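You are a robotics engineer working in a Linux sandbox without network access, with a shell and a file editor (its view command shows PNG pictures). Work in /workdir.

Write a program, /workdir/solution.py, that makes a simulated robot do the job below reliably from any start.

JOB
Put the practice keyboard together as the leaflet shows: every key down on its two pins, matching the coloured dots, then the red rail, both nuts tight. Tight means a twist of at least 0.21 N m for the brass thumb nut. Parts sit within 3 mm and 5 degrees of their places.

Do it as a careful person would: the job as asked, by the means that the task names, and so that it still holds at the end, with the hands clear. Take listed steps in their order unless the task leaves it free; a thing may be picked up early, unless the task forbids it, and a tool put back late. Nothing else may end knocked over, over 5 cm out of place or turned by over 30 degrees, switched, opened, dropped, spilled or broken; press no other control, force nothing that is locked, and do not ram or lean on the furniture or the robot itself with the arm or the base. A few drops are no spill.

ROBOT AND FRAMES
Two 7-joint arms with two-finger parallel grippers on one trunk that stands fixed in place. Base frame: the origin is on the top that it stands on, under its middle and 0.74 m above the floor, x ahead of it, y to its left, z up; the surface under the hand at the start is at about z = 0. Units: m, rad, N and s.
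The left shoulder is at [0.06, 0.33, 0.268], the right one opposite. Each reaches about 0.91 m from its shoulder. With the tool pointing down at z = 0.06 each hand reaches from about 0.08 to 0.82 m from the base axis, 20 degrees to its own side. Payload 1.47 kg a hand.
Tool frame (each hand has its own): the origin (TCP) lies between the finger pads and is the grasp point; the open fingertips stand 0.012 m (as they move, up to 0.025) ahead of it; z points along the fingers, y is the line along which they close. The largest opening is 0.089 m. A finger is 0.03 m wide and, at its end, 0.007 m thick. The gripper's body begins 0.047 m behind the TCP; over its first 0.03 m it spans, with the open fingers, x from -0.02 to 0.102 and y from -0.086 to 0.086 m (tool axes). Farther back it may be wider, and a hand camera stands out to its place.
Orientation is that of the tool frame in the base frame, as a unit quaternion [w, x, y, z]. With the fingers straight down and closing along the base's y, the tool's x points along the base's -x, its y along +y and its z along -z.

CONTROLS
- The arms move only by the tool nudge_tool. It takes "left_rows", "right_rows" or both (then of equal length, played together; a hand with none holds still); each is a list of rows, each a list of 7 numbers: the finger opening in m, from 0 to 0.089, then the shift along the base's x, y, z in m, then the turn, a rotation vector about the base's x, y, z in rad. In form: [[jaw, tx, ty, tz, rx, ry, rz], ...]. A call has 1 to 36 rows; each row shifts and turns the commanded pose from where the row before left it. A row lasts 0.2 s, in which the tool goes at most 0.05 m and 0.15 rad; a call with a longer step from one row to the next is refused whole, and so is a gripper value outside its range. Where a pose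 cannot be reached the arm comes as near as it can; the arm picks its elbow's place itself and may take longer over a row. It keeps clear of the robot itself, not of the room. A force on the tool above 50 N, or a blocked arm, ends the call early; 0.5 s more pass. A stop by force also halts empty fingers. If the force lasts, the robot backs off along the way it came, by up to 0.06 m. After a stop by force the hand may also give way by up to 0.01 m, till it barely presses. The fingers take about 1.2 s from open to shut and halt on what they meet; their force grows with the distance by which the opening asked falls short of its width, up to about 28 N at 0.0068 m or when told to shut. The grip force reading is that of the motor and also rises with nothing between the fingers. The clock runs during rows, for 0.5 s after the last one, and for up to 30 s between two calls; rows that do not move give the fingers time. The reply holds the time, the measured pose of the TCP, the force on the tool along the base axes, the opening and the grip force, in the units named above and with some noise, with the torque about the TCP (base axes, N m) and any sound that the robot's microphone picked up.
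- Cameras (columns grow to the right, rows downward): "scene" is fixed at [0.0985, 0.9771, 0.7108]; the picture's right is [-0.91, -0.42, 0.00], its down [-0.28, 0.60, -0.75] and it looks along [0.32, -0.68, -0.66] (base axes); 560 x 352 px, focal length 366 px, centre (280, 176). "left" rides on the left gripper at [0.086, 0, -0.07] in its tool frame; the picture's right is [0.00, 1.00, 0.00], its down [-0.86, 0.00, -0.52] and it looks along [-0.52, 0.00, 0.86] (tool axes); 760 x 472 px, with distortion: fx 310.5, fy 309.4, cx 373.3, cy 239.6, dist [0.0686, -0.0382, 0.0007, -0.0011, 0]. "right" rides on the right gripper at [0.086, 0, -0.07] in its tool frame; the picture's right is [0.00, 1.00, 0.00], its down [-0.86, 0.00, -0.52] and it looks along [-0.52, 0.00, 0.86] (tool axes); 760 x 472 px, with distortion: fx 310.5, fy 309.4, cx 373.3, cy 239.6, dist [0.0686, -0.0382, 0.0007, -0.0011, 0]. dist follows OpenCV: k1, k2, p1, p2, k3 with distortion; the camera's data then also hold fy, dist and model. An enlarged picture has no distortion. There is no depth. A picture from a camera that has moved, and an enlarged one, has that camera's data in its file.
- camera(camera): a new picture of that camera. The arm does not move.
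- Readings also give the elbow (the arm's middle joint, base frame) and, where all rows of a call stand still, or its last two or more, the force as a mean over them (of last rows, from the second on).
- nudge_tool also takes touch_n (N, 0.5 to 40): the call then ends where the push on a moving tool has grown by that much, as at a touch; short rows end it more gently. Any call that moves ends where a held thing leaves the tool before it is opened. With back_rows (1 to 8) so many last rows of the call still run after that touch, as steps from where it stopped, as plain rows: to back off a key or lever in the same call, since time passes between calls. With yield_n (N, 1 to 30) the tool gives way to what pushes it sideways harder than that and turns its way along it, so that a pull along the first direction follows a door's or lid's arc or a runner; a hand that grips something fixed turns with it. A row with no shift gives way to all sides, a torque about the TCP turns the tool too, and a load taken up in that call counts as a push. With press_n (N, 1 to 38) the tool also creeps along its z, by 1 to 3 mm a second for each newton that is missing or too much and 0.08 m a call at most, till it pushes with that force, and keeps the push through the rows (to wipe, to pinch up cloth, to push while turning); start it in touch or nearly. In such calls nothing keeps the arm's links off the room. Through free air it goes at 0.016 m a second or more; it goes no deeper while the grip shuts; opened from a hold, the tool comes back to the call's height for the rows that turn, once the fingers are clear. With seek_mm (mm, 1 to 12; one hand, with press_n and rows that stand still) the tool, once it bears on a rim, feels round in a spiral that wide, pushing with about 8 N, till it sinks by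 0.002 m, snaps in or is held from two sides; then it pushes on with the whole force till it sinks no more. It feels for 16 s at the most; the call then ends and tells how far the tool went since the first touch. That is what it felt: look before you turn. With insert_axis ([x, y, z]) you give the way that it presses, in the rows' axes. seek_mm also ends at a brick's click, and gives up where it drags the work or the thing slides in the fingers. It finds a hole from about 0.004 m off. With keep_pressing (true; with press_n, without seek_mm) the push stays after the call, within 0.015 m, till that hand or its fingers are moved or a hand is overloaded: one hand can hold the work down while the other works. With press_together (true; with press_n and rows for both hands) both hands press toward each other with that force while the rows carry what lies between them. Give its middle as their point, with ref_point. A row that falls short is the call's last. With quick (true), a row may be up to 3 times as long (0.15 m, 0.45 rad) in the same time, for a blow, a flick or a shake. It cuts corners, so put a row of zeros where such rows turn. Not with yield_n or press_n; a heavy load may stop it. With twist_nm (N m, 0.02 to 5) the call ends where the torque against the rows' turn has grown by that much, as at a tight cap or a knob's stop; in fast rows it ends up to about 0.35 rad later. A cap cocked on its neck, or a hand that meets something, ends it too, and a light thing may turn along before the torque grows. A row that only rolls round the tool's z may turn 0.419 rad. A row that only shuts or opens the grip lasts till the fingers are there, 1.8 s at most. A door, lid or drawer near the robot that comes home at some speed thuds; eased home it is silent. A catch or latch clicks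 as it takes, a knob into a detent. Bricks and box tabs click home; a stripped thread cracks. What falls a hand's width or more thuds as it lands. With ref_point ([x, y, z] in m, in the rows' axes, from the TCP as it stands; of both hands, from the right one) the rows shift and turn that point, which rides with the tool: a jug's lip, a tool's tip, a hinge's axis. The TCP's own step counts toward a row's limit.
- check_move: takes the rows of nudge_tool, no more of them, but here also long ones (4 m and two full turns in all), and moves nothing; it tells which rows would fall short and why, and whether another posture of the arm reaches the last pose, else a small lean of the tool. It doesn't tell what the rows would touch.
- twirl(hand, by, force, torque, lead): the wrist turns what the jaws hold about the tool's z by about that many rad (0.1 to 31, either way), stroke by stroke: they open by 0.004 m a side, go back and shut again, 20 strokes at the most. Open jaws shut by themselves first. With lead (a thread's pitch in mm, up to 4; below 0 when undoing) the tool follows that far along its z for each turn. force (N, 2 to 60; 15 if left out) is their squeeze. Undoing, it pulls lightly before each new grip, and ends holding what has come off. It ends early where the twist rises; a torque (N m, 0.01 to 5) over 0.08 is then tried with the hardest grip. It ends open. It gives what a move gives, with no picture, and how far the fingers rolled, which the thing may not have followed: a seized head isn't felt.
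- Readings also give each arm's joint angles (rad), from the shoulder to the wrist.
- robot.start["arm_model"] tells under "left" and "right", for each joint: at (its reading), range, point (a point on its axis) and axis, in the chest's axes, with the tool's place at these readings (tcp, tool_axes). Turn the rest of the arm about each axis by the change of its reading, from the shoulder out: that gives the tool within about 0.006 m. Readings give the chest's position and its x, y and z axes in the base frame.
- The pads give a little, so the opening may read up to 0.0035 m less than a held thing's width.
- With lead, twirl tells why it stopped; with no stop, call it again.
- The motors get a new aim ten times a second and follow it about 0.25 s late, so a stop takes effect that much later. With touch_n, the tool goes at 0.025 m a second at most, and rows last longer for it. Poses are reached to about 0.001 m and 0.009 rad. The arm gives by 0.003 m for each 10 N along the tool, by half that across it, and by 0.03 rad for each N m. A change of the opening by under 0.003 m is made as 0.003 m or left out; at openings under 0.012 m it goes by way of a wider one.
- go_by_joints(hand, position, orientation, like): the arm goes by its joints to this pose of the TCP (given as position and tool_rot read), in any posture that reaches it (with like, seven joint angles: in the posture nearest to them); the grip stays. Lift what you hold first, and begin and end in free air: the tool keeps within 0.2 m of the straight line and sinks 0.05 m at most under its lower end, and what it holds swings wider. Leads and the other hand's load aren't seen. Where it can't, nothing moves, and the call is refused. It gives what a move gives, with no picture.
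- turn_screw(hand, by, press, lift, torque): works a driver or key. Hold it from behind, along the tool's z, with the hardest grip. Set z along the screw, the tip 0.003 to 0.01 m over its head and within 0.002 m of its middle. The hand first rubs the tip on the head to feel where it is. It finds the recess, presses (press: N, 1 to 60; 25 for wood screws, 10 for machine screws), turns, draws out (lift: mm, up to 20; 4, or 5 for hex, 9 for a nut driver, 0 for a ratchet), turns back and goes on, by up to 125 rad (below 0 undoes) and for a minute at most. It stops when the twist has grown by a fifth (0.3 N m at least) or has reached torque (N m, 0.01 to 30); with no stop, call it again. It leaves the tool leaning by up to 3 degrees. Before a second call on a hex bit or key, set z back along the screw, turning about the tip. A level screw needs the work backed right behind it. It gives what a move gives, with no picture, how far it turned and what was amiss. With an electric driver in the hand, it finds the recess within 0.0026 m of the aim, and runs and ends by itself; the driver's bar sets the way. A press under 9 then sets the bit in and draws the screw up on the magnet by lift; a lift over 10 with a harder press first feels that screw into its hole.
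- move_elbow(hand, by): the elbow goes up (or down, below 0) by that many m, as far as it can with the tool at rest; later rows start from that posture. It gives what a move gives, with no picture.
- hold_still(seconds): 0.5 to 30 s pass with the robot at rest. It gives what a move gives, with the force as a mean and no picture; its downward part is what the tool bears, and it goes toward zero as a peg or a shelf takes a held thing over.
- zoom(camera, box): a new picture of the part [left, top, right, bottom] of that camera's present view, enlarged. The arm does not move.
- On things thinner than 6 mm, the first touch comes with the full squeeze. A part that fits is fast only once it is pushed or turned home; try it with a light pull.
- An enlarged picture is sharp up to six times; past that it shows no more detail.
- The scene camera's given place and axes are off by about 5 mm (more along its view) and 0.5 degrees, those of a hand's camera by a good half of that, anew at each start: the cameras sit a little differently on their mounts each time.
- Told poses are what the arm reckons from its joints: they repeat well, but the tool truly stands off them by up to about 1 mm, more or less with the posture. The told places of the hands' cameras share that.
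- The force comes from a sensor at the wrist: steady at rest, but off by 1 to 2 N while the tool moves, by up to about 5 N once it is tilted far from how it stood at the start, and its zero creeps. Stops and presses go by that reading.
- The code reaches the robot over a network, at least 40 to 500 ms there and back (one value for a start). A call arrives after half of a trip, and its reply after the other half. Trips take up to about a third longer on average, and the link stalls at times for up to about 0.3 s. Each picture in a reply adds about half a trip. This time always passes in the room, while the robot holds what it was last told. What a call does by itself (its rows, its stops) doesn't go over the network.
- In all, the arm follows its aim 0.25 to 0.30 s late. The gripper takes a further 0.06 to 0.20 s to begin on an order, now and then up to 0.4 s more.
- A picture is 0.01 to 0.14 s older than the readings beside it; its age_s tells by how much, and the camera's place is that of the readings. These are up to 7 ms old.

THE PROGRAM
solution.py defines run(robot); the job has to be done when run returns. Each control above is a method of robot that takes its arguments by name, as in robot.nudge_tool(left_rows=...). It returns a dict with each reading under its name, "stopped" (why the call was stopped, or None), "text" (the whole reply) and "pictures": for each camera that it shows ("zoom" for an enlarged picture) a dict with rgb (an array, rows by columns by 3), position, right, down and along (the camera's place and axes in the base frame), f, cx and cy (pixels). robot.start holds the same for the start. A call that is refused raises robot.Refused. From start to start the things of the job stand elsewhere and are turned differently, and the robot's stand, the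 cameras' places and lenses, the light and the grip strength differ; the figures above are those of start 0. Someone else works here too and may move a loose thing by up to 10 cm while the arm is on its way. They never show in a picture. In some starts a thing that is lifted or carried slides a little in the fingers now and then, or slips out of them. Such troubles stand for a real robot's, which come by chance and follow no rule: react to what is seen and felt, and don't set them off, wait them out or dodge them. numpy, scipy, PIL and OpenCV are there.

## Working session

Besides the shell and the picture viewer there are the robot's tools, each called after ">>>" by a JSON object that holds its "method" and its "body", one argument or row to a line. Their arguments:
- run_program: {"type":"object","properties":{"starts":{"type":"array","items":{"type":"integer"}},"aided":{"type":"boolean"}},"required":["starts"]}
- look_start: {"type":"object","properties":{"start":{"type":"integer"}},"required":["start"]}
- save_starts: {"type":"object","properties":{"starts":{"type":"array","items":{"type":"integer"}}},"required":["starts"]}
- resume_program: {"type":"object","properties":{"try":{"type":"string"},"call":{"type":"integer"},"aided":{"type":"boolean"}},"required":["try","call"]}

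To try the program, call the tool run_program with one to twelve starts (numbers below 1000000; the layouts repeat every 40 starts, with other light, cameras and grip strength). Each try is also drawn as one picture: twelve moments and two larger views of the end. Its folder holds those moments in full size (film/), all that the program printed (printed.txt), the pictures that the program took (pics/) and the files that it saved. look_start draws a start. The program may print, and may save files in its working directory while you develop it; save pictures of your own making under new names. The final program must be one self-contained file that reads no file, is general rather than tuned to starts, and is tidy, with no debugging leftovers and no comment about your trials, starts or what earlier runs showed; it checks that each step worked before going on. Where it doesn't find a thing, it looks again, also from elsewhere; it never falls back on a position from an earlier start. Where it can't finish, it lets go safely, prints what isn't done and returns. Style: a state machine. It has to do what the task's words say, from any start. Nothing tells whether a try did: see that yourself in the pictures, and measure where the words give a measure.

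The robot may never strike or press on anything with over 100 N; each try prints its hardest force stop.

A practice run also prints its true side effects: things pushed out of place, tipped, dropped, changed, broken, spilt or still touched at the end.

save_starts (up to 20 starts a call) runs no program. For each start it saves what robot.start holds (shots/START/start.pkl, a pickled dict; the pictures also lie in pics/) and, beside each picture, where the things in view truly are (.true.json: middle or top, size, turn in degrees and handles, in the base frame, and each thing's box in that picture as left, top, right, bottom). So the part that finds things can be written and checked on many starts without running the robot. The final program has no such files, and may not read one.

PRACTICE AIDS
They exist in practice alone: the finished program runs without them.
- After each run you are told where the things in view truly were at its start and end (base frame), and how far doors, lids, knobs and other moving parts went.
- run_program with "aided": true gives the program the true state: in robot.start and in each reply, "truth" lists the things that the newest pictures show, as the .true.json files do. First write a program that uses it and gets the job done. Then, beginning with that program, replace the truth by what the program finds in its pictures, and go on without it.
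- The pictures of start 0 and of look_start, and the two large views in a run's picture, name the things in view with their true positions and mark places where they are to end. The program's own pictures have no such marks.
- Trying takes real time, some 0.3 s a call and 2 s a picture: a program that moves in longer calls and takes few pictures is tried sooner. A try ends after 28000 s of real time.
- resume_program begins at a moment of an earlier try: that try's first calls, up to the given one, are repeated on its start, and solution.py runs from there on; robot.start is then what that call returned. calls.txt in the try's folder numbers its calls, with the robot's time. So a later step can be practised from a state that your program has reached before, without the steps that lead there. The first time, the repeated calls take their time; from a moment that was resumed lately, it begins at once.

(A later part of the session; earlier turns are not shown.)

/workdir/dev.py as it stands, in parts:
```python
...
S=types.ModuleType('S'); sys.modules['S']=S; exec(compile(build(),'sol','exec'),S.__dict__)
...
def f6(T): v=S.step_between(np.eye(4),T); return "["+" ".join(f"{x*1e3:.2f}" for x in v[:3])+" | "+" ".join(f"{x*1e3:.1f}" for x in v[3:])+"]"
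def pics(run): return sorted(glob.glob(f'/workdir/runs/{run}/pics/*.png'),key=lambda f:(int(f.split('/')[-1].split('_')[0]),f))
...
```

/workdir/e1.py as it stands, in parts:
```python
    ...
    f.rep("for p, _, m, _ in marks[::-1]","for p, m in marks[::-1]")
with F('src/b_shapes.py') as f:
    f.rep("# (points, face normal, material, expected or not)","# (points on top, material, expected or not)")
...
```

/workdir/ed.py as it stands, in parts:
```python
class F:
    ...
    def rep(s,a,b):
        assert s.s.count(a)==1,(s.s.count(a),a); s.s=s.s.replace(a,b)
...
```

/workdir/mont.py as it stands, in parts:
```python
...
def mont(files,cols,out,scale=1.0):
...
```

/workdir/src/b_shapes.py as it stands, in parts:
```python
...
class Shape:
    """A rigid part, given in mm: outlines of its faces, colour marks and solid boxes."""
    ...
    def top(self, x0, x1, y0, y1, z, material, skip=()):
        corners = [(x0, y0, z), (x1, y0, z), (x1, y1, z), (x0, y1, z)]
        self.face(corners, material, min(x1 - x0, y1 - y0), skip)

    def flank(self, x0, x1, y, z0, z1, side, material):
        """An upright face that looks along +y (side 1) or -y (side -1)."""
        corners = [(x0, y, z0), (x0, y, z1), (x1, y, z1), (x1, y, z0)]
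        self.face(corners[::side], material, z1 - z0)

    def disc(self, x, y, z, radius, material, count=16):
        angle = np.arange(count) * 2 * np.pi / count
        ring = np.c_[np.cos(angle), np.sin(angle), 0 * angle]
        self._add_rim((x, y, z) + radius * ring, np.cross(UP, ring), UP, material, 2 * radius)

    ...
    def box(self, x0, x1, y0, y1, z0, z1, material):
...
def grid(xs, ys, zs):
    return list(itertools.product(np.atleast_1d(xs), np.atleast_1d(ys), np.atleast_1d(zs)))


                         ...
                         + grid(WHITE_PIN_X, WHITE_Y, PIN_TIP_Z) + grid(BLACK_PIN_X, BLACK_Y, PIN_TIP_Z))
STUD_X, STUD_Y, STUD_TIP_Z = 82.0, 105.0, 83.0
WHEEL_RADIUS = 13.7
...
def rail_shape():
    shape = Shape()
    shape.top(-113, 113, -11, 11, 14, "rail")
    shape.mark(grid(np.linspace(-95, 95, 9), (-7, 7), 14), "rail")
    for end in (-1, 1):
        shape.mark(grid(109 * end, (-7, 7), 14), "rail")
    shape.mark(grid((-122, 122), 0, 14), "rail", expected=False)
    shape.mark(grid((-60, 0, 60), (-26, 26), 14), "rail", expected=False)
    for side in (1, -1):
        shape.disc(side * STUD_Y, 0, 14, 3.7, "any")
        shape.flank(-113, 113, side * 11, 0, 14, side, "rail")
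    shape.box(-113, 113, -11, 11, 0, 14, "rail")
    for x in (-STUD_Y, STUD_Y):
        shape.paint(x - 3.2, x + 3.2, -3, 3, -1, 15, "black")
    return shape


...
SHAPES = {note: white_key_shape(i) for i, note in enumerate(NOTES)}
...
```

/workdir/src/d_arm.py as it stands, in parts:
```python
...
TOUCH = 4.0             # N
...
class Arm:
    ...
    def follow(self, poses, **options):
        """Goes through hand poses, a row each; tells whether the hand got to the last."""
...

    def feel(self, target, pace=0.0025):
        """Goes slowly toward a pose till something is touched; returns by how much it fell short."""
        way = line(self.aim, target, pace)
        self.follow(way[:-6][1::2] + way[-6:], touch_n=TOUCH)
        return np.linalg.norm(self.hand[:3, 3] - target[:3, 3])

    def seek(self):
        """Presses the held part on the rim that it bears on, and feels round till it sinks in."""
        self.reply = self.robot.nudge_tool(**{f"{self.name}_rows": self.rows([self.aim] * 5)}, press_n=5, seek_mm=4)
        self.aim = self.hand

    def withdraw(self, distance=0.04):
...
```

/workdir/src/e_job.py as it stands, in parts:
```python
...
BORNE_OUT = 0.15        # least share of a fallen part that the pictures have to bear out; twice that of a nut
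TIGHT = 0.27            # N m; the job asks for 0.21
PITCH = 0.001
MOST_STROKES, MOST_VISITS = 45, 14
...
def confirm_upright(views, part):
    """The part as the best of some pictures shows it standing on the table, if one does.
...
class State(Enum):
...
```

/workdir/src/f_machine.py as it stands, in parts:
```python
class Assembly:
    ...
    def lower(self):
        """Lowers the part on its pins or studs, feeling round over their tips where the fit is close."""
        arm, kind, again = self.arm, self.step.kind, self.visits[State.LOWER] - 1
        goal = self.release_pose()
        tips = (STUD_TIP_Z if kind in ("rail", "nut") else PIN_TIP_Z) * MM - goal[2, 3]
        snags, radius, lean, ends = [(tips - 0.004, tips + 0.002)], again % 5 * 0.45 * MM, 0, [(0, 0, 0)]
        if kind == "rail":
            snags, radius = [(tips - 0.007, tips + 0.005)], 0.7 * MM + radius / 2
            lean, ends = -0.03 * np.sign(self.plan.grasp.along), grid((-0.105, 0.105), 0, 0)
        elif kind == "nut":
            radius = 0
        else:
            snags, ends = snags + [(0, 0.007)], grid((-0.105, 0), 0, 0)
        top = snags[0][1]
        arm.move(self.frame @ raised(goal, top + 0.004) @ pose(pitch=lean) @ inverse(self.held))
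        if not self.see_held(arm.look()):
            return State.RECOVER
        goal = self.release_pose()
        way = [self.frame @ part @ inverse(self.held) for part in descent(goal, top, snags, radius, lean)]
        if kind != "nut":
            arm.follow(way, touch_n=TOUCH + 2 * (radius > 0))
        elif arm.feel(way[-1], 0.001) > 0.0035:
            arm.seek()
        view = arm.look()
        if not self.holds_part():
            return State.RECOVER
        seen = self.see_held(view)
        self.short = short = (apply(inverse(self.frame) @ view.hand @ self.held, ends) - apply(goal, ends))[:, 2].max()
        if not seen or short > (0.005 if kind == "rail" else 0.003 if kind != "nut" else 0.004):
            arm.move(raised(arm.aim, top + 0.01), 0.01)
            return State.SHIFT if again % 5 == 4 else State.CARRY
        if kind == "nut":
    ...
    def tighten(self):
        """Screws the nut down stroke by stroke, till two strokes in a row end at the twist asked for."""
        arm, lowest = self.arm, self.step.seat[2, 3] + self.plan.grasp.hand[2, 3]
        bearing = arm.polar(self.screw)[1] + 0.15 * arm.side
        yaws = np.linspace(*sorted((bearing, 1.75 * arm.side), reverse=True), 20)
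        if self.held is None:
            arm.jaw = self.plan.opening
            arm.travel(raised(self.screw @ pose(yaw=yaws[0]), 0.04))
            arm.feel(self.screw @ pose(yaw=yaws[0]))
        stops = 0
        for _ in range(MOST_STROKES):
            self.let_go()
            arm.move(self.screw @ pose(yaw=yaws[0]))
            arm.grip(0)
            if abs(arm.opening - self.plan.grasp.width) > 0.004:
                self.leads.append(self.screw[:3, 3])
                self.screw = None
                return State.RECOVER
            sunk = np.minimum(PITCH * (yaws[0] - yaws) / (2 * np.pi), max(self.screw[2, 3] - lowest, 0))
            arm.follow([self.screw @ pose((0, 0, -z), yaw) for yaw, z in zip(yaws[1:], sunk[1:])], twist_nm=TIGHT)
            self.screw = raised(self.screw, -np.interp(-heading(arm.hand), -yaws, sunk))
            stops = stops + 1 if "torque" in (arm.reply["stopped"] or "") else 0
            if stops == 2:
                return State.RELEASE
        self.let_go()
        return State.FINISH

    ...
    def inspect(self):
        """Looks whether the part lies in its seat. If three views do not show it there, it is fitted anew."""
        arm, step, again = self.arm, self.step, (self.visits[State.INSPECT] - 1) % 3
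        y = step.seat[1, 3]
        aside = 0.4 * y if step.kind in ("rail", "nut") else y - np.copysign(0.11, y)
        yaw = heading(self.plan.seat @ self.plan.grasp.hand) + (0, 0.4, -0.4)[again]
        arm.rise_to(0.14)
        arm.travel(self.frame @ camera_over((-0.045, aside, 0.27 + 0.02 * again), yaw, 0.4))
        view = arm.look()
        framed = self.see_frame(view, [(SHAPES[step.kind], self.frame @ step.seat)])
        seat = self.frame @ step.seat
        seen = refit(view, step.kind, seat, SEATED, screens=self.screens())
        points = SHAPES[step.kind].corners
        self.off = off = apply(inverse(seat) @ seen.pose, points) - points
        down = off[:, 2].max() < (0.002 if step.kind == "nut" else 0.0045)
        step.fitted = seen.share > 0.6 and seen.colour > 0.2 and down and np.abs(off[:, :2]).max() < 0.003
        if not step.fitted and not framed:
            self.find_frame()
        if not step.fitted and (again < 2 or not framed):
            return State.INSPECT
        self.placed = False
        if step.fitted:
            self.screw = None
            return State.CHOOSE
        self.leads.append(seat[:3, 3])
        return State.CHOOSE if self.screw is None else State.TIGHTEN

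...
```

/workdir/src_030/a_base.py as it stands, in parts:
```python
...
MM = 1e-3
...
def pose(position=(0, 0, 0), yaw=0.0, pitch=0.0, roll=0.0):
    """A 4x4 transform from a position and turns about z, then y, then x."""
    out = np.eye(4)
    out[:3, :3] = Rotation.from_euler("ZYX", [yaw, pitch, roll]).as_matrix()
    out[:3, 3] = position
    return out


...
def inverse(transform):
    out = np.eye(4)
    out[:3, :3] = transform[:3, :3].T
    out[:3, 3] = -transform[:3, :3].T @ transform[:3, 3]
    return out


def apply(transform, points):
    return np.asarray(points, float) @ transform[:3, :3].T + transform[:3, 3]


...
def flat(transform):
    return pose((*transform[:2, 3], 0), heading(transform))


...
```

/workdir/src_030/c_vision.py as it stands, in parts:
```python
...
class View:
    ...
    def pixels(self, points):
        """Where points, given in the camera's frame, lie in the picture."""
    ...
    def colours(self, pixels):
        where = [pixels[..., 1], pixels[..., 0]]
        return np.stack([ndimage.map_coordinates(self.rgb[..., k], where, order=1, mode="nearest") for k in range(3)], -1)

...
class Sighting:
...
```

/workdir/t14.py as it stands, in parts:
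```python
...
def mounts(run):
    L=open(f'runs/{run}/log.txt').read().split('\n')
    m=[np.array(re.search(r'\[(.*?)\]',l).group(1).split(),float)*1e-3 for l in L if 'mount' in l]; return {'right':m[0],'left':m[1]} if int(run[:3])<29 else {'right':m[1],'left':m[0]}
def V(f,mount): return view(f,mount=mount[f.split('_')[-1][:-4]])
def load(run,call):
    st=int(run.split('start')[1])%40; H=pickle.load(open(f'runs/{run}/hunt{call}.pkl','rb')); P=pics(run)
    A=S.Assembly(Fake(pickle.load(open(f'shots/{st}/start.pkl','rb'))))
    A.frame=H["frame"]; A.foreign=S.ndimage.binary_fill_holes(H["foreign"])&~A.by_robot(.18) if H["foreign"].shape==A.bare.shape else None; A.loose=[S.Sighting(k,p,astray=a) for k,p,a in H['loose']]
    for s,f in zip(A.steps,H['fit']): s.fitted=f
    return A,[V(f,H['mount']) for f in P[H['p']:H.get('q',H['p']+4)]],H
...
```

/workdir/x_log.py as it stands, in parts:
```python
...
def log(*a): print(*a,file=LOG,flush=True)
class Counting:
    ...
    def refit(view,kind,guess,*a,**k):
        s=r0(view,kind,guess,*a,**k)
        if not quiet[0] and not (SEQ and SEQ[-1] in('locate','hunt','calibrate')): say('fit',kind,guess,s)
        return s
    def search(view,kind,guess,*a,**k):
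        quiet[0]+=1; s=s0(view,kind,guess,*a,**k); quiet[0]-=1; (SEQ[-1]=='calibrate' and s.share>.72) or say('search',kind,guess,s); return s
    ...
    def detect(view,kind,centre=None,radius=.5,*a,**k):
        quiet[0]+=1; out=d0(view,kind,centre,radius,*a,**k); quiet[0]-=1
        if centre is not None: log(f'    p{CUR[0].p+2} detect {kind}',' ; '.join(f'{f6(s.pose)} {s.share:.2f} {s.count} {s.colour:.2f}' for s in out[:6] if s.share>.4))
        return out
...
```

```bash
cd /workdir; grep -v "search\|fit frame\|~ check\|detect" runs/033_start9/log.txt | cut -c1-190 | sed 's/elbow z.*//' | head -150
```

```text
choose call 0 t 0 white key C right 
hunt call 0 t 0 black key 5 right 
      ? tilted 3 black key [0.408, -0.04, 0.018] -86.0 30
    p6 anyhow black [407. -41.  18.] [  4.  -0. -28.] 0.68 1011
    missing {} astray ['black']
choose call 11 t 664.9 black key 5 left 
    plan black right cost 3.59 open 0.0000 w 0.0000 along 0.000 q 0 left 0 [0.09 0.01 0.  ] [274. -57.  29.] [-86.   0.   0.] SHIFT
push call 14 t 682.8 black key 5 right 
choose call 20 t 702.6 black key 5 right 
hunt call 21 t 704.0 black key 5 right 
    p10 anyhow black [486. -42.  20.] [  3.  -1. -15.] 0.64 973
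    missing {} astray []
choose call 29 t 716.6 black key 5 right 
    plan black right cost 1.86 open 0.0188 w 0.0118 along 0.088 q 0 left 0  [576. -40.  37.] [ 3. -0.  0.] SHIFT
locate call 29 t 716.6 black key 5 right 
    plan black right cost 1.86 open 0.0188 w 0.0118 along 0.088 q 0 left 0  [576. -40.  37.] [ 2.  0. -0.] SHIFT
grasp call 31 t 730.8 black key 5 right 
    F [-0.2 -0.2 -0.1] [ 0.07 -0.13  0.02] w 0.0117 held [0.0 0.0 0.0 | 0 0 0]  SHIFT
shift call 35 t 744.5 black key 5 right 
      ! 37 nudge_tool stopped in row 5 (right hand): the held thing left the tool ['heard: thud'] [ 0.47 -0.17  0.16]
recover call 37 t 747.6 black key 5 right 
choose call 40 t 751.4 black key 5 right 
hunt call 40 t 751.4 black key 5 right 
    p15 anyhow black [ 433. -113.   17.] [ 2.  0. -1.] 0.80 1349
    missing {} astray []
choose call 48 t 762.1 black key 5 right 
    plan black right cost 0.59 open 0.0188 w 0.0118 along 0.021 q 0 left 0  [ 456. -112.   37.] [ 2. -0.  0.] 
locate call 48 t 762.1 black key 5 right 
    plan black right cost 0.59 open 0.0188 w 0.0118 along 0.021 q 0 left 0  [ 456. -113.   37.] [ 2. -0.  0.] 
grasp call 50 t 776.6 black key 5 right 
    p17 fit black [-0.2 -0.5 0.1 | 0 -0 0] sh 1.00 e 1.00 n 90 col 0.98
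    F [-0.3 -0.1 -0.2] [ 0.02 -0.07  0.01] w 0.0117 held [0.0 0.0 0.0 | 0 0 0]  CARRY
carry call 55 t 789.7 black key 5 right 
    F [-0.2 -0.1 -0.8] [ 0.03 -0.01  0.  ] w 0.0117 held [0.7 0.4 0.3 | 0 -11 -2]  LOWER
lower call 58 t 793.0 black key 5 right 
    F [-0.4 -3.   0.3] [-0.03  0.    0.07] w 0.0117 held [-0.0 0.5 0.9 | 0 -3 -1] short 1.9 RELEASE
release call 62 t 797.6 black key 5 right 
inspect call 64 t 800.4 black key 5 right 
    p21 fit black [0.0 -0.1 -0.1 | 0 -11 -0] sh 0.84 e 0.92 n 75 col 0.81
    off [0.37 0.12] -1.4 1.1 CHOOSE
choose call 67 t 803.1 black key 5 right 
    plan rail left cost 0.55 open 0.0290 w 0.0220 along -0.015 q 0 left 0  [158.  99.  30.] [-107.   -0.    0.] 
locate call 71 t 813.3 red rail left 
    plan rail left cost 0.55 open 0.0290 w 0.0220 along -0.015 q 0 left 0  [156.  98.  30.] [-107.    0.    0.] 
grasp call 74 t 817.6 red rail left 
      ~ joints [ 0.6 -0.6 -0.2  2.2 -0.1  1.6 -2.5]
    p23 fit rail [-0.0 2.1 0.3 | 0 -2 1] sh 0.84 e 0.47 n 129 col 0.05
    F [ 0.4 -0.4 -0.8] [0.05 0.06 0.  ] w 0.0288 held   CHOOSE
choose call 82 t 839.1 red rail left 
    plan rail left cost 0.58 open 0.0290 w 0.0220 along -0.030 q 0 left 0  [160. 113.  30.] [-107.    0.    0.] 
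locate call 84 t 840.4 red rail left 
    plan rail left cost 0.58 open 0.0290 w 0.0220 along 0.030 q 0 left 0  [161. 113.  30.] [-107.    0.    0.] 
grasp call 88 t 851.9 red rail left 
    p25 fit rail [-0.1 -2.1 0.2 | -0 1 2] sh 0.82 e 0.45 n 130 col 0.06
    F [ 0.1 -0.5 -0.7] [0.07 0.01 0.  ] w 0.0291 held   CHOOSE
choose call 94 t 870.8 red rail left 
hunt call 95 t 872.0 red rail left 
    p29 anyhow rail [154.  84.   7.] [-107.   -0.    1.] 0.82 1651
    missing {} astray []
choose call 106 t 893.6 red rail right 
      ~ joints [ 0.4 -0.6 -0.1  2.2 -0.1  1.6  1.9]
    plan rail left cost 0.60 open 0.0290 w 0.0220 along -0.045 q 0 left 0  [167. 129.  30.] [-107.   -0.    0.] 
locate call 112 t 912.6 red rail left 
    plan rail left cost 0.61 open 0.0290 w 0.0220 along 0.045 q 0 left 0  [164. 129.  30.] [-107.   -0.    0.] 
grasp call 117 t 921.2 red rail left 
    p32 fit rail [-1.1 -2.9 -0.6 | -0 -3 -2] sh 0.80 e 0.20 n 130 col 0.96
    F [ 0.5 -0.3 -0.1] [0.03 0.09 0.  ] w 0.0288 held   CHOOSE
choose call 123 t 939.3 red rail left 
hunt call 124 t 940.5 red rail left 
    p36 anyhow rail [155.  84.  11.] [ 73.  -0. -32.] 0.79 1626
    missing {} astray []
choose call 135 t 964.6 red rail right 
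    plan rail left cost 0.63 open 0.0290 w 0.0220 along 0.060 q 0 left 0  [172. 143.  30.] [-107.   -0.    0.] 
locate call 139 t 978.8 red rail left 
    plan rail left cost 0.63 open 0.0290 w 0.0220 along 0.060 q 0 left 0  [171. 142.  30.] [-107.    0.    0.] 
grasp call 142 t 984.2 red rail left 
    p38 fit rail [-0.5 -0.4 -0.6 | -0 -3 -0] sh 0.84 e 0.40 n 130 col 0.96
    F [ 0.4 -0.5 -0.7] [0.08 0.07 0.  ] w 0.0219 held [0.0 0.0 0.0 | 0 0 0]  CARRY
carry call 147 t 997.0 red rail left 
    F [ 0.  -0.7 -0.8] [0.13 0.02 0.  ] w 0.0219 held [-0.2 0.9 -0.1 | -0 -11 0]  LOWER
lower call 150 t 1000.2 red rail left 
      ! 154 nudge_tool stopped in row 11 (left hand): the force on the tool changed by as much as was asked [] [0.48 0.13 0.09]
    F [ 0.5 -0.6 -1. ] [0.1  0.07 0.  ] w 0.0219 held [20.5 1.2 -0.1 | -0 138 0] short 19.9 CARRY
carry call 156 t 1016.5 red rail left 
    F [ 0.  -0.4 -1.1] [ 0.11  0.01 -0.01] w 0.0219 held [18.5 1.1 0.3 | -0 123 0]  LOWER
lower call 159 t 1019.0 red rail left 
    F [ 0.2 -0.4 -1.3] [0.08 0.04 0.  ] w 0.0219 held [14.3 0.9 6.2 | -0 240 0] short 11.7 CARRY
carry call 165 t 1034.7 red rail left 
    F [ 0.2 -0.5 -1.1] [0.11 0.04 0.  ] w 0.0219 held [13.1 0.8 6.6 | -0 262 0]  LOWER
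lower call 168 t 1037.3 red rail left 
      ! 171 nudge_tool stopped in row 33 (left hand): the force on the tool changed by as much as was asked [] [0.48 0.14 0.11]
    F [ 0.2  0.  -1.3] [0.04 0.04 0.01] w 0.0219 held [-0.7 0.9 15.6 | -0 326 0] short 19.1 CARRY
carry call 173 t 1050.1 red rail left 
    F [ 0.1 -0.6 -1. ] [0.13 0.03 0.01] w 0.0219 held [-1.1 0.9 15.7 | -0 321 0]  LOWER
lower call 176 t 1052.7 red rail left 
    F [ 0.6 -3.3  0.2] [ 0.09  0.08 -0.11] w 0.0219 held [-3.0 1.5 12.3 | 0 302 0] short -2.2 RELEASE
release call 181 t 1065.8 red rail left 
inspect call 183 t 1068.9 red rail left 
    p51 fit rail [0.2 -0.3 -1.8 | 2 -2 0] sh 0.82 e 0.43 n 122 col 0.21
    off [0.2  0.37] -2.1 -1.5 CHOOSE
choose call 186 t 1071.5 red rail left 
    plan nut left cost 0.53 open 0.0394 w 0.0274 along 0.000 q 0 left 0  [ 288. -117.   30.] [45. -0. -0.] 
locate call 186 t 1071.5 thumb nut 1 left 
    plan nut left cost 0.53 open 0.0394 w 0.0274 along 0.000 q 0 left 0  [ 287. -120.   30.] [45. -0. -0.] 
grasp call 188 t 1081.9 thumb nut 1 left 
    p53 fit nut [0.3 0.5 0.0 | -0 -0 0] sh 0.70 e 0.70 n 44 col 0.96
    F [-0.3 -0.4  0. ] [ 0.05 -0.03  0.01] w 0.0279 held [0.0 0.0 0.0 | 0 0 0]  CARRY
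carry call 193 t 1095.0 thumb nut 1 left 
    F [-0.1 -0.5 -1.5] [ 0.   -0.01  0.02] w 0.0279 held [0.3 1.9 1.0 | -0 5 0]  LOWER
lower call 196 t 1099.0 thumb nut 1 left 
      ! 199 nudge_tool stopped in row 8 (left hand): the force on the tool changed by as much as was asked [] [0.48 0.19 0.11]
      ! 200 nudge_tool stopped in row 5 (left hand): it sank and bears again, or is held from two sides ['the left tool went since the first touch: [-0.0005, -0.0002, -0.0047]'] [0.48 0.19 0
    F [ 0.  -1.1  0. ] [ 0.   -0.03 -0.01] w 0.0279 held [0.5 1.8 0.4 | -0 -3 -0] short 1.0 TIGHTEN
tighten call 201 t 1110.4 thumb nut 1 left 
      ! 281 nudge_tool stopped in row 19 (left hand): the torque grew by the amount asked [] [0.48 0.19 0.1 ]
      ! 285 nudge_tool stopped in row 2 (left hand): the torque grew by the amount asked [] [0.48 0.19 0.1 ]
    F [ 0.6 -1.3 -0.9] [ 0.11 -0.03 -0.14] w 0.0267 held   RELEASE
release call 285 t 1337.1 thumb nut 1 left 
inspect call 287 t 1339.8 thumb nut 1 left 
    p57 fit nut [1.9 -0.6 -3.9 | 1 -0 0] sh 0.77 e 0.80 n 44 col 0.91
    off [1.89 0.58] -3.9 -3.9 CHOOSE
choose call 289 t 1341.2 thumb nut 1 left 
    plan nut left cost 1.50 open 0.0394 w 0.0274 along 0.000 q 0 left 0  [165. 249.  31.] [135. -15.   0.] SHIFT
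locate call 290 t 1341.2 thumb nut 2 left 
    plan nut left cost 1.49 open 0.0394 w 0.0274 along 0.000 q 0 left 0  [166. 249.  31.] [135. -15.   0.] SHIFT
grasp call 293 t 1344.9 thumb nut 2 left 
    F [-0.3 -0.6 -0.4] [ 0.04  0.   -0.03] w 0.0276 held [-0.0 0.0 -0.0 | 0 0 0]  SHIFT
shift call 297 t 1358.6 thumb nut 2 left 
    F [-0.2 -0.9 -0.7] [ 0.11 -0.05  0.03] w 0.0339 held   CHOOSE
choose call 303 t 1373.4 thumb nut 2 left 
      ~ joints [ 0.4 -0.6 -0.1  2.2 -0.1  1.6 -2.1]
    plan nut right cost 0.55 open 0.0394 w 0.0274 along 0.000 q 0 left 0  [400. -90.  30.] [-88.   0.   0.] 
locate call 309 t 1391.2 thumb nut 2 right 
    plan nut right cost 0.55 open 0.0394 w 0.0274 along 0.000 q 0 left 0  [399. -90.  30.] [-90.  -0.   0.] 
grasp call 311 t 1395.4 thumb nut 2 right 
      ~ joints [ 0.4 -0.6 -0.1  2.2 -0.1  1.6 -0.9]
    p61 fit nut [0.1 -0.2 -0.0 | 0 0 0] sh 0.98 e 0.95 n 44 col 0.96
    F [-0.4 -0.4 -0.4] [ 0.06 -0.05  0.01] w 0.0276 held [0.0 0.0 0.0 | 0 0 0]  CARRY
carry call 319 t 1415.9 thumb nut 2 right 
    F [-0.2 -0.3 -0.8] [ 0.06 -0.05  0.01] w 0.0276 held [-0.6 -0.5 0.4 | 0 -2 0]  LOWER
lower call 322 t 1418.8 thumb nut 2 right 
      ! 325 nudge_tool stopped in row 7 (right hand): the force on the tool changed by as much as was asked [] [ 0.48 -0.02  0.11]
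      ! 326 nudge_tool  ['the right tool went since the first touch: [-0.0028, -0.0028, -0.0005]'] [ 0.48 -0.02  0.11]
    F [ 0.6 -4.7  8.3] [-0.02 -0.14  0.03] w 0.0264 held [-0.4 -0.2 0.1 | -0 5 0] short 0.6 TIGHTEN
tighten call 327 t 1440.8 thumb nut 2 right 
      ~ miss right [-1.5 3.1 -5.4 | -6 -1 3] [ 0.1 -2.8 -0.2]
recover call 329 t 1446.2 thumb nut 2 right 
tighten call 332 t 1449.8 thumb nut 2 right 
      ! 406 nudge_tool stopped in row 4 (right hand): the torque grew by the amount asked [] [ 0.48 -0.02  0.1 ]
      ! 410 nudge_tool stopped in row 5 (right hand): the torque grew by the amount asked [] [ 0.48 -0.02  0.1 ]
```

```bash
cd /workdir; grep "detect rail" runs/033_start9/log.txt | cut -c1-200; cat > t28.py <<'EOF'
from t14 import *
P=pics('033_start9'); print(len(P),P[:5])
M=pickle.load(open('runs/030_start9/hunt362.pkl','rb'))['mount']
off=len(P)-len([p for p in P])
import re
P=[None]*3+[p for p in P][-(int(re.findall(r'p(\d+) ',open('runs/033_start9/log.txt').read())[-1])-2):]
ims=[]
truth=S.pose((.155,.084,0),np.radians(73))
for i in (22,23,24,25,31,32):
    v=V(P[i],M); s=S.refit(v,'rail',truth); print(i,P[i][-14:],f6(s.pose),round(s.share,2),round(s.ends,2),round(s.colour,2))
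    for points,material,expected in S.SHAPES['rail'].marks:
        like,seen=v.material(material,S.apply(s.pose,points),expected); print('     ',expected,like[seen].round(1))
    ims.append(cv2.imread(P[i]))
mont(ims,3,'v/a.png',.8)
EOF
python3 dev.py >/dev/null; python3 t28.py
```

```text
    p22 detect rail [151.4 84.0 -0.0 | 0 -0 -1870] 0.82 130 0.96 ; [151.4 84.0 -0.0 | -0 -0 1271] 0.82 130 0.96 ; [139.8 46.5 0.0 | -0 -0 1273] 0.74 98 0.26 ; [137.3 38.1 0.0 | 0 -0 -1869] 0.73 95 0.2
    p24 detect rail [151.6 84.1 -0.0 | -0 -0 1270] 0.76 130 0.96 ; [151.7 84.1 -0.0 | 0 -0 -1872] 0.75 130 0.96 ; [139.2 44.0 0.0 | -0 -0 1273] 0.72 99 0.26 ; [139.3 44.3 0.0 | 0 -0 -1869] 0.72 99 0.2
    p30 detect rail [151.9 83.9 -0.1 | -0 -0 1272] 0.57 130 0.95 ; [151.9 83.9 -0.1 | 0 -0 -1869] 0.57 130 0.95 ; [140.8 50.9 0.0 | 0 -0 -1869] 0.75 99 0.30 ; [138.9 44.9 0.0 | -0 -0 1273] 0.76 96 0.2
    p31 detect rail [151.2 85.7 -0.1 | -0 0 1273] 0.86 130 0.96 ; [151.2 85.7 -0.1 | -0 -0 -1869] 0.86 130 0.96
    p37 detect rail [153.1 84.6 -0.3 | 1 1 -1870] 0.86 130 0.55 ; [153.1 84.6 -0.3 | 1 -1 1271] 0.86 130 0.55
63 ['/workdir/runs/033_start9/pics/414_left.png', '/workdir/runs/033_start9/pics/417_left.png', '/workdir/runs/033_start9/pics/419_left.png', '/workdir/runs/033_start9/pics/421_left.png', '/workdir/runs/033_start9/pics/434_right.png']
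22 s/487_left.png [151.45 84.04 -0.01 | -0.0 -0.1 1271.2] 0.82 0.5 0.96
      True [1. 1. 1. 1. 1. 1. 1. 1. 1. 1. 1. 1. 1. 1. 1. 1. 1. 1.]
      True [1. 1.]
      True [1. 1.]
      False [0. 0.]
      False [0. 0. 0. 0. 0. 0.]
23 s/494_left.png [153.51 83.54 -0.31 | 0.6 -1.0 1272.2] 0.85 0.35 0.95
      True [1. 1. 1. 1. 1. 1. 1. 1. 1. 1. 1. 1. 1. 1. 1. 1. 1. 1.]
      True [1. 1.]
      True [1. 1.]
      False [0.]
      False [0. 0. 0. 0. 0. 0.]
24 s/501_left.png [153.42 85.08 -0.25 | 0.5 0.1 1271.2] 0.65 0.55 0.96
      True [1. 1. 1. 1. 1. 1. 1. 1. 1. 1. 1. 1. 1. 1. 1. 1. 1. 1.]
      True [1. 1.]
      True [1. 1.]
      False [0. 0.]
      False [0. 0. 0. 0. 0. 0.]
25 s/507_left.png [154.04 84.74 -0.74 | 2.0 -2.7 1271.2] 0.88 0.7 0.96
      True [1. 1. 1. 1. 1. 1. 1. 1. 1. 1. 1. 1. 1. 1. 1. 1. 1. 1.]
      True [1. 1.]
      True [1. 1.]
      False [0. 0.]
      False [0. 0. 0. 0. 0. 0.]
31 s/532_left.png [151.26 85.79 -0.05 | -0.2 0.0 1273.2] 0.85 0.55 0.96
      True [1. 1. 1. 1. 1. 1. 1. 1. 1. 1. 1. 1. 1. 1. 1. 1. 1. 1.]
      True [1. 1.]
      True [1. 1.]
      False [0. 0.]
      False [0. 0. 0. 0. 0. 0.]
32 s/537_left.png [153.72 83.81 -0.75 | 2.5 -3.4 1271.2] 0.82 0.3 0.96
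      True [1. 1. 1. 1. 1. 1. 1. 1. 1. 1. 1. 1. 1. 1. 1. 1. 1. 1.]
      True [1. 1.]
      True [1. 1.]
      False [0. 0.]
      False [0. 0. 0. 0. 0. 0.]
```

View /workdir/v/a.png

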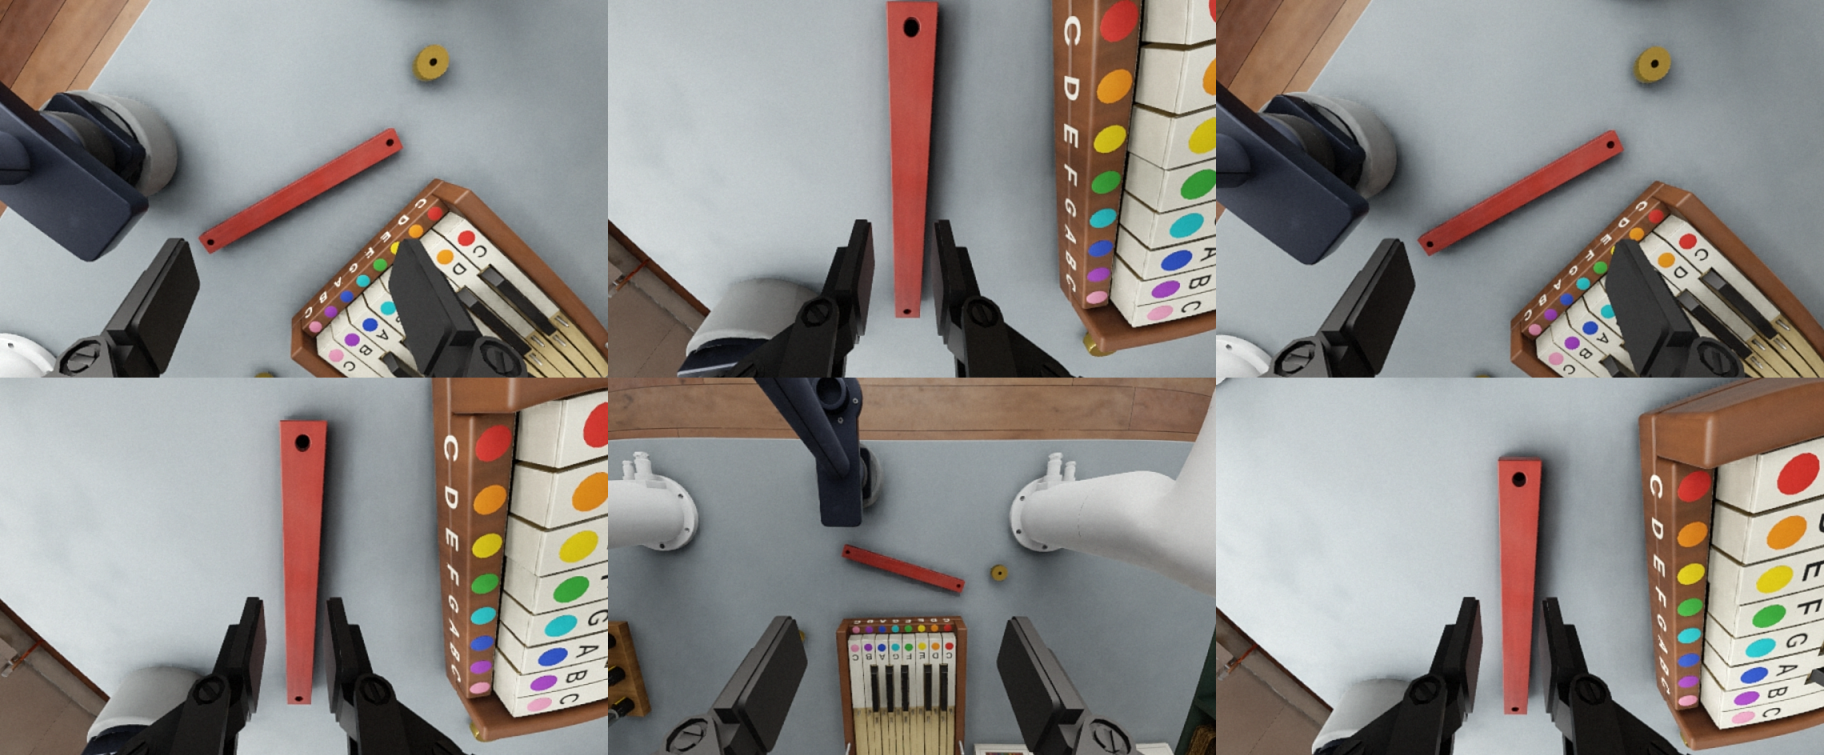

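```bash
cd /workdir; python3 - <<'EOF'
import json,glob
for t in json.load(open(glob.glob('shots/9/pics/*scene*.true.json')[0])):
    if any(k in t['name'] for k in('rail','nut','frame')): print(t)
EOF
cat > t29.py <<'EOF'
from t14 import *
import re
def railshape(L,hy,hr,w):
    shape=S.Shape(); shape.top(-L,L,-w,w,14,'rail')
    for side in (1,-1):
        shape.disc(side*hy,0,14,hr,'any'); shape.flank(-L,L,side*w,0,14,side,'rail')
    shape.box(-L,L,-w,w,0,14,'rail'); shape.marks=S.SHAPES['rail'].marks
    return shape
def ortho(v,T,x0,x1,z=14,res=.1,hw=16):
    X,Y=np.meshgrid(np.arange(x0,x1,res),np.arange(-hw,hw,res)); pts=np.stack([X,Y,0*X+z],-1)*1e-3
    return v.colours(v.pixels(S.apply(S.inverse(v.camera)@T,pts)))
ims=[]
for st in (1,3,4,17,19,26):
    run=f'030_start{st}'; P=pics(run); M=mounts(run); L=open(f'runs/{run}/log.txt').read()
    i=int(re.search(r'p(\d+) detect rail',L).group(1)); v=V(P[i],M)
    s=S.detect(v,'rail')[0]
    a,b=ortho(v,s.pose,-120,-92),ortho(v,s.pose,92,120)
    out=[]
    for im,x0 in((a,-120),(b,92)):
        red=im[...,0]-im[...,1]; top=np.median(red[100:220,130:150]if 0 else red[[90,100,220,230]][:,100:200])
        dark=(im.mean(-1)<.5*np.median(im[[90,230],100:200].mean(-1)))[110:210,80:220]
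        ys,xs=np.nonzero(dark); out+= [x0+8+xs.mean()*.1,np.sqrt(dark.sum()/np.pi)*.1]
        prof=red[90:230].mean(0); prof=red[np.r_[80:110,210:240]].mean(0); k=np.nonzero(prof>.5*top)[0]
        out+=[x0+.1*(k[0] if x0<0 else k[-1])]
    print(st,np.round(out,2),'holes',round(out[3]-out[0],2),'len',round(out[5]-out[2],2),'cam',(S.inverse(s.pose)@v.camera)[:3,3].round(3))
    ims+= [np.hstack([a,b])[...,::-1].astype(np.uint8).copy()]
mont(ims,3,'v/a.png',1)
EOF
python3 t29.py
```

```text
1 [-103.63    3.23 -112.5   103.58    3.16  112.  ] holes 207.21 len 224.5 cam [-0.067 -0.     0.262]
3 [-102.69    3.27 -111.3   104.61    3.34  113.3 ] holes 207.3 len 224.6 cam [ 0.052 -0.03   0.26 ]
4 [-103.79    3.11 -112.6   103.82    2.91  112.2 ] holes 207.61 len 224.8 cam [-0.06   0.001  0.266]
17 [-104.45    3.32 -115.    103.92    2.72  112.8 ] holes 208.37 len 227.8 cam [-0.179 -0.     0.263]
19 [-109.51    2.18 -120.       nan    0.    119.9 ] holes nan len 239.9 cam [ 0.149 -0.155  0.261]
26 [-103.83    3.34 -112.6   104.13    3.46  112.9 ] holes 207.96 len 225.5 cam [ 0.058 -0.102  0.253]Traceback (most recent call last):
  File "<stdin>", line 3, in <module>
  File "<stdin>", line 3, in <genexpr>
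TypeError: string indices must be integers, not 'str'
/workdir/t29.py:22: RuntimeWarning: Mean of empty slice.
  ys,xs=np.nonzero(dark); out+= [x0+8+xs.mean()*.1,np.sqrt(dark.sum()/np.pi)*.1]
numpy/_core/_methods.py:144: RuntimeWarning: invalid value encountered in scalar divide
  ret = ret.dtype.type(ret / rcount)
```

```bash
cd /workdir; python3 - <<'EOF'
import json,glob
d=json.load(open(glob.glob('shots/9/pics/*scene*.true.json')[0]))
for t in (d if isinstance(d,list) else [x for v in d.values() if isinstance(v,list) for x in v]):
    if isinstance(t,dict) and any(k in t['name'] for k in('rail','nut','frame')): print(t)
EOF
cat > t30.py <<'EOF'
from t14 import *
import re
def railshape(L,hy,hr,w):
    shape=S.Shape(); shape.top(-L,L,-w,w,14,'rail')
    for side in (1,-1):
        shape.disc(side*hy,0,14,hr,'any'); shape.flank(-L,L,side*w,0,14,side,'rail')
    shape.box(-L,L,-w,w,0,14,'rail'); shape.marks=S.SHAPES['rail'].marks
    return shape
D=[]
for st in (1,2,3,4,17,19,26,29,36):
    run=f'030_start{st}'; P=pics(run); M=mounts(run); L=open(f'runs/{run}/log.txt').read()
    i=int(re.search(r'p(\d+) detect rail',L).group(1)); v=V(P[i],M)
    s=S.detect(v,'rail',None,.4)[0]; D.append((v,s.pose))
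    j=int(re.search(r'grasp call.*red rail.*\n(?:.*~.*\n)*    p(\d+) fit rail',L).group(1)); D.append((V(P[j],M),s.pose))
for dims in [(113,105,3.7,11),(112.5,104,3.7,11),(112,104,3.7,11),(112,104,3.4,11),(112,104,3.5,11),(112.3,104,3.5,11),(112,103.6,3.5,11),(112,104.3,3.5,11),(112,104,3.2,11),(112,104,3.5,10.8)]:
    S.SHAPES['rail']=railshape(*dims); r=[]
    for v,T in D:
        s=S.refit(v,'rail',S.flat(S.refit(v,'rail',T).pose)); r.append((s.share,s.ends))
    r=np.array(r); print(dims,r[::2].mean(0).round(2),r[1::2].mean(0).round(2),r[1::2,1].round(1))
EOF
python3 t30.py
```

```text
{'name': 'key frame', 'centre': [0.401, 0.084, 0.042], 'size': [0.226, 0.3, 0.083], 'yaw': -89.0, 'tilt': 0, 'foot_top_z': [0.0, 0.083], 'box': [255, 103, 356, 227]}
{'name': 'key stop rail', 'centre': [0.155, 0.084, 0.007], 'size': [0.226, 0.022, 0.014], 'yaw': 73.0, 'tilt': 0, 'foot_top_z': [0.0, 0.014], 'box': [254, 247, 352, 289]}
{'name': 'brass thumb nut', 'centre': [0.161, 0.255, 0.008], 'size': [0.028, 0.027, 0.016], 'yaw': -166.0, 'tilt': 0, 'foot_top_z': [0.0, 0.016], 'box': [221, 257, 234, 270]}
(113, 105, 3.7, 11) [0.85 0.56] [0.7  0.48] [0.3 0.6 0.8 0.4 0.7 0.  0.8 0.  0.8]
(112.5, 104, 3.7, 11) [0.93 0.84] [0.74 0.68] [0.8 1.  0.9 0.8 0.8 0.  1.  0.  0.8]
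(112, 104, 3.7, 11) [0.92 0.76] [0.72 0.59] [0.8 0.8 0.8 0.8 0.6 0.  0.8 0.  0.8]
(112, 104, 3.4, 11) [0.92 0.74] [0.72 0.59] [0.8 0.8 0.8 0.8 0.6 0.  0.8 0.  0.8]
(112, 104, 3.5, 11) [0.92 0.74] [0.72 0.59] [0.8 0.8 0.8 0.8 0.6 0.  0.8 0.  0.8]
(112.3, 104, 3.5, 11) [0.93 0.83] [0.72 0.61] [0.7 0.8 0.8 0.7 0.8 0.  0.8 0.  0.8]
(112, 103.6, 3.5, 11) [0.94 0.83] [0.73 0.64] [0.8 1.  0.8 0.8 0.6 0.  1.  0.  0.8]
(112, 104.3, 3.5, 11) [0.9  0.69] [0.72 0.56] [0.6 0.8 0.8 0.7 0.6 0.  0.8 0.  0.8]
(112, 104, 3.2, 11) [0.92 0.76] [0.72 0.58] [0.8 0.7 0.8 0.8 0.6 0.  0.8 0.  0.8]
(112, 104, 3.5, 10.8) [0.93 0.79] [0.72 0.61] [0.8 0.8 0.8 0.8 0.8 0.  0.8 0.  0.8]
```

```bash
cd /workdir; sed -i 's/^for dims in .*/D=[d for k,d in enumerate(D) if k\/\/2 not in (5,7)]\nfor dims in [(L,h,r,11) for L in (112.5,112.8,113) for h in (103.4,103.7,104,104.3) for r in (3.6,)]:/' t30.py; python3 t30.py
```

```text
(112.5, 103.4, 3.6, 11) [0.99 0.99] [0.98 1.  ] [1. 1. 1. 1. 1. 1. 1.]
(112.5, 103.7, 3.6, 11) [0.99 0.99] [0.97 0.99] [1. 1. 1. 1. 1. 1. 1.]
(112.5, 104, 3.6, 11) [0.98 0.96] [0.95 0.89] [0.8 1.  1.  0.8 0.8 1.  0.8]
(112.5, 104.3, 3.6, 11) [0.96 0.9 ] [0.93 0.77] [0.8 0.7 0.8 0.8 0.8 0.8 0.8]
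(112.8, 103.4, 3.6, 11) [0.99 0.99] [0.98 1.  ] [1. 1. 1. 1. 1. 1. 1.]
(112.8, 103.7, 3.6, 11) [0.99 0.99] [0.97 1.  ] [1. 1. 1. 1. 1. 1. 1.]
(112.8, 104, 3.6, 11) [0.99 0.98] [0.97 0.99] [1. 1. 1. 1. 1. 1. 1.]
(112.8, 104.3, 3.6, 11) [0.97 0.93] [0.95 0.91] [0.8 1.  1.  0.9 0.8 1.  0.8]
(113, 103.4, 3.6, 11) [0.98 0.96] [0.98 1.  ] [1. 1. 1. 1. 1. 1. 1.]
(113, 103.7, 3.6, 11) [0.99 0.99] [0.98 1.  ] [1. 1. 1. 1. 1. 1. 1.]
(113, 104, 3.6, 11) [0.99 0.99] [0.97 0.99] [1. 1. 1. 1. 1. 1. 1.]
(113, 104.3, 3.6, 11) [0.97 0.96] [0.97 0.98] [1. 1. 1. 1. 1. 1. 1.]
```

```bash
cd /workdir; python3 - <<'EOF'
from ed import F
with F('src/b_shapes.py') as f:
    f.rep('82.0, 105.0, 83.0','82.0, 103.7, 83.0')
    f.rep('shape.top(-113, 113, -11, 11, 14, "rail")','shape.top(-112.8, 112.8, -11, 11, 14, "rail")')
    f.rep('shape.flank(-113, 113, side * 11','shape.flank(-112.8, 112.8, side * 11')
    f.rep('grid(109 * end, (-7, 7), 14)','grid(107 * end, (-7.5, 7.5), 14)')
    f.rep('shape.disc(side * STUD_Y, 0, 14, 3.7, "any")','shape.disc(side * STUD_Y, 0, 14, 3.6, "any")')
with F('src/d_arm.py') as f:
    f.rep('''and feels round till it sinks in."""''','''and feels round; tells whether it sank in."""''')
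    f.rep('''press_n=5, seek_mm=4)
        self.aim = self.hand
''','''press_n=5, seek_mm=3)
        self.aim = self.hand
        return bool(self.reply["stopped"])
''')
    f.rep('''    def feel(self, target, pace=0.0025):''','''    def feel(self, target, pace=0.0025, force=TOUCH):''')
    f.rep('''way[-6:], touch_n=TOUCH)''','''way[-6:], touch_n=force)''')
with F('src/f_machine.py') as f:
    f.rep('''        if kind != "nut":
            arm.follow(way, touch_n=TOUCH + 2 * (radius > 0))
        elif arm.feel(way[-1], 0.001) > 0.0035:
            arm.seek()
''','''        if kind != "nut":
            arm.follow(way, touch_n=TOUCH + 2 * (radius > 0))
        elif arm.feel(way[-1], 0.001, 9) > 0.0035 and not arm.seek():
            return State.RECOVER
''')
    f.rep('grid((-0.105, 0.105), 0, 0)','grid((-STUD_Y * MM, STUD_Y * MM), 0, 0)')
    f.rep('seen.share > 0.6 and seen.colour > 0.2 and down','seen.share > 0.6 and seen.colour > 0.12 and down')
EOF
python3 dev.py >/dev/null; cat > t31.py <<'EOF'
from t14 import *
run='030_start5'; P=pics(run); M=mounts(run)
import re
L=open(f'runs/{run}/log.txt').read()
print(re.findall(r'p11\d anyhow rail.*',L)[:1], re.findall(r'rail [-\d.]+ [-\d.]+ [-\d]+',L)[:1])
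x,y,a=map(float,re.findall(r'rail ([-\d.]+) ([-\d.]+) ([-\d]+)',L)[0])
for i in (114,115):
    v=V(P[i],M); e=S.Sighting('rail',S.pose((x,y,0),np.radians(a)))
    s=S.confirm_upright([v],e); r=S.refit(v,'rail',e.pose,reach=.007); print(i,s is not None,r.share,r.colour,[(round(d.share,2),round(d.colour,2)) for d in S.detect(v,'rail')])
EOF
python3 t31.py
```

```text
['p119 anyhow rail [ 155. -101.    7.] [-3. -0. -1.] 0.71 1456'] ['rail 0.155 -0.100 177']
114 True 0.9076923076923077 0.6046872303990528 [(np.float64(0.47), np.float64(0.4)), (np.float64(0.46), np.float64(0.35))]
115 True 0.8846153846153846 0.9588698297390409 []
```

```bash
cd /workdir; grep -B12 -A6 "! 674" runs/030_start26/log.txt | cut -c1-220; cat runs/030_start26/printed.txt | cut -c1-300; sed -n 670,677p runs/030_start26/calls.txt
```

```text
recover call 646 t 1393.1 thumb nut 2 right elbow z 0.5631 [ 0.4 -0.3  0.2  2.5  0.1  0.9 -1. ]
choose call 649 t 1397.3 thumb nut 2 right elbow z 0.5619 [ 0.4 -0.3  0.2  2.5  0.1  1.  -1. ]
hunt call 649 t 1397.3 thumb nut 2 right elbow z 0.5619 [ 0.4 -0.3  0.2  2.5  0.1  1.  -1. ]
    p153 anyhow nut [ 313. -142.    8.] az 119 tilt 175 0.92 213
    p157 anyhow nut [ 312. -141.    9.] az -66 tilt 174 0.94 431
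      ? truth nut [0.461, 0.139, 0.079] -101.0 0
    missing {} astray ['nut']
choose call 665 t 1429.2 thumb nut 2 right elbow z 0.5521 [ 0.8 -0.5 -0.2  2.7  0.   1.  -2.2]
    plan nut right cost 5.19 open 0.0454 w 0.0274 along 0.000 q 0 left 100 [ 313. -144.   30.] [ 90. -30.   0.] SHIFT
grasp call 667 t 1442.2 thumb nut 2 right elbow z 0.5509 [ 0.8 -0.5 -0.2  2.7  0.   1.  -2.2]
    F [ 1.9 -0.5 -0.7] [0.21 0.24 0.11] w 0.0267 held [0.0 0.0 0.0 | 0 0 0]  SHIFT
shift call 671 t 1463.3 thumb nut 2 right elbow z 0.564 [ 0.2 -0.1  0.3  2.8  1.4  0.5  0.8]
      ! 674 nudge_tool stopped in row 27 (right hand): the force on the tool passed its limit at 50 N (the readings are from after th [] [ 0.34 -0.13  0.03]
    F [-0.5 -0.3  0.1] [ 0.09 -0.04  0.02] w 0.0328 held   CHOOSE
choose call 676 t 1479.6 thumb nut 2 right elbow z 0.563 [ 0.3 -0.2  0.7  2.9 -1.7  0.5  2.6]
hunt call 677 t 1481.2 thumb nut 2 right elbow z 0.5172 [ 0.7 -0.7  0.3  3.  -0.8  0.6  1.7]
    p161 anyhow nut [ 353. -125.   13.] az -9 tilt 92 0.76 137
    p165 anyhow nut [ 353. -125.   13.] az -10 tilt 91 0.80 291
      ? truth nut [0.461, 0.139, 0.079] -101.0 0
fitted 16 {'orie': 1, 'cali': 1, 'surv': 1, 'choo': 29, 'loca': 20, 'gras': 23, 'carr': 21, 'lowe': 19, 'rele': 16, 'insp': 16, 'shif': 6, 'reco': 2, 'hunt': 5, 'tigh': 2, 'fini': 1} grip 29.0 real 3569 cpu 153
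670 1461.5 s nudge_tool
671 1463.3 s nudge_tool
672 1465.2 s nudge_tool
673 1469.6 s nudge_tool
674 1475.6 s nudge_tool
675 1478.0 s nudge_tool
676 1479.6 s nudge_tool
677 1481.2 s nudge_tool
```

```bash
cd /workdir; python3 - <<'EOF'
from ed import F
with F('src/f_machine.py') as f:
    f.rep('for _ in range(MOST_STROKES):','for stroke in range(MOST_STROKES):')
    f.rep('''            arm.follow([self.screw @ pose((0, 0, -z), yaw) for yaw, z in zip(yaws[1:], sunk[1:])], twist_nm=TIGHT)
''','''            way = [self.screw @ pose((0, 0, -z), yaw) for yaw, z in zip(yaws[1:], sunk[1:])]
            arm.follow(way, twist_nm=TIGHT if stroke < 0.75 * MOST_STROKES else JUST_TIGHT)
''')
with F('src/e_job.py') as f:
    f.rep('TIGHT = 0.27            # N m; the job asks for 0.21','TIGHT, JUST_TIGHT = 0.27, 0.23      # N m; the second is for fingers that slip on the knurl. The job asks for 0.21')
EOF
python3 dev.py x_log.py; cp -r src src_034; cat summ.py
```

```text
import sys,re,glob
def summ(run,most=14):
    L=open(f'runs/{run}/log.txt').read().split('\n'); st=''; out=[]; last=None
    for n,l in enumerate(L):
        if l and l[0]!=' ': st=' '.join(l.split(' elbow')[0].split()[:1]+l.split(' elbow')[0].split()[5:])
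        if l.startswith('      !') and 'move_elbow' in l: continue
        if l.startswith('      !') and 'as much as was asked' in l: continue
        if l.startswith('      !') and 'tighten' in st and 'twist' in l: continue
        if l.startswith(('      !','      ?')) or ('short' in l and 'CARRY' in l) or (l.startswith('    off') and 'CHOOSE' not in l):
            t=re.sub(r'nudge_tool |hand out of reach, approached as far as the arm can: row \d+ |\(1 is at the shoulder\)|stopped in ','',l.strip())
            if 'short' in l and 'CARRY' in l: t=t[t.index('held'):]
            key=(st.split()[0],re.sub(r'[-\d. ]+','',t)[:50])
            if key!=last and key not in [o[0] for o in out[-3:]] or 'left the' in t: out.append((key,f'{n+1} {st}: {t[:190]}'))
            last=key
    print('==',run)
    for k,o in out[:most]: print('  ',o)
for r in sys.argv[1:]:
    for d in sorted(glob.glob(f'runs/{r}*')): summ(d[5:])
```

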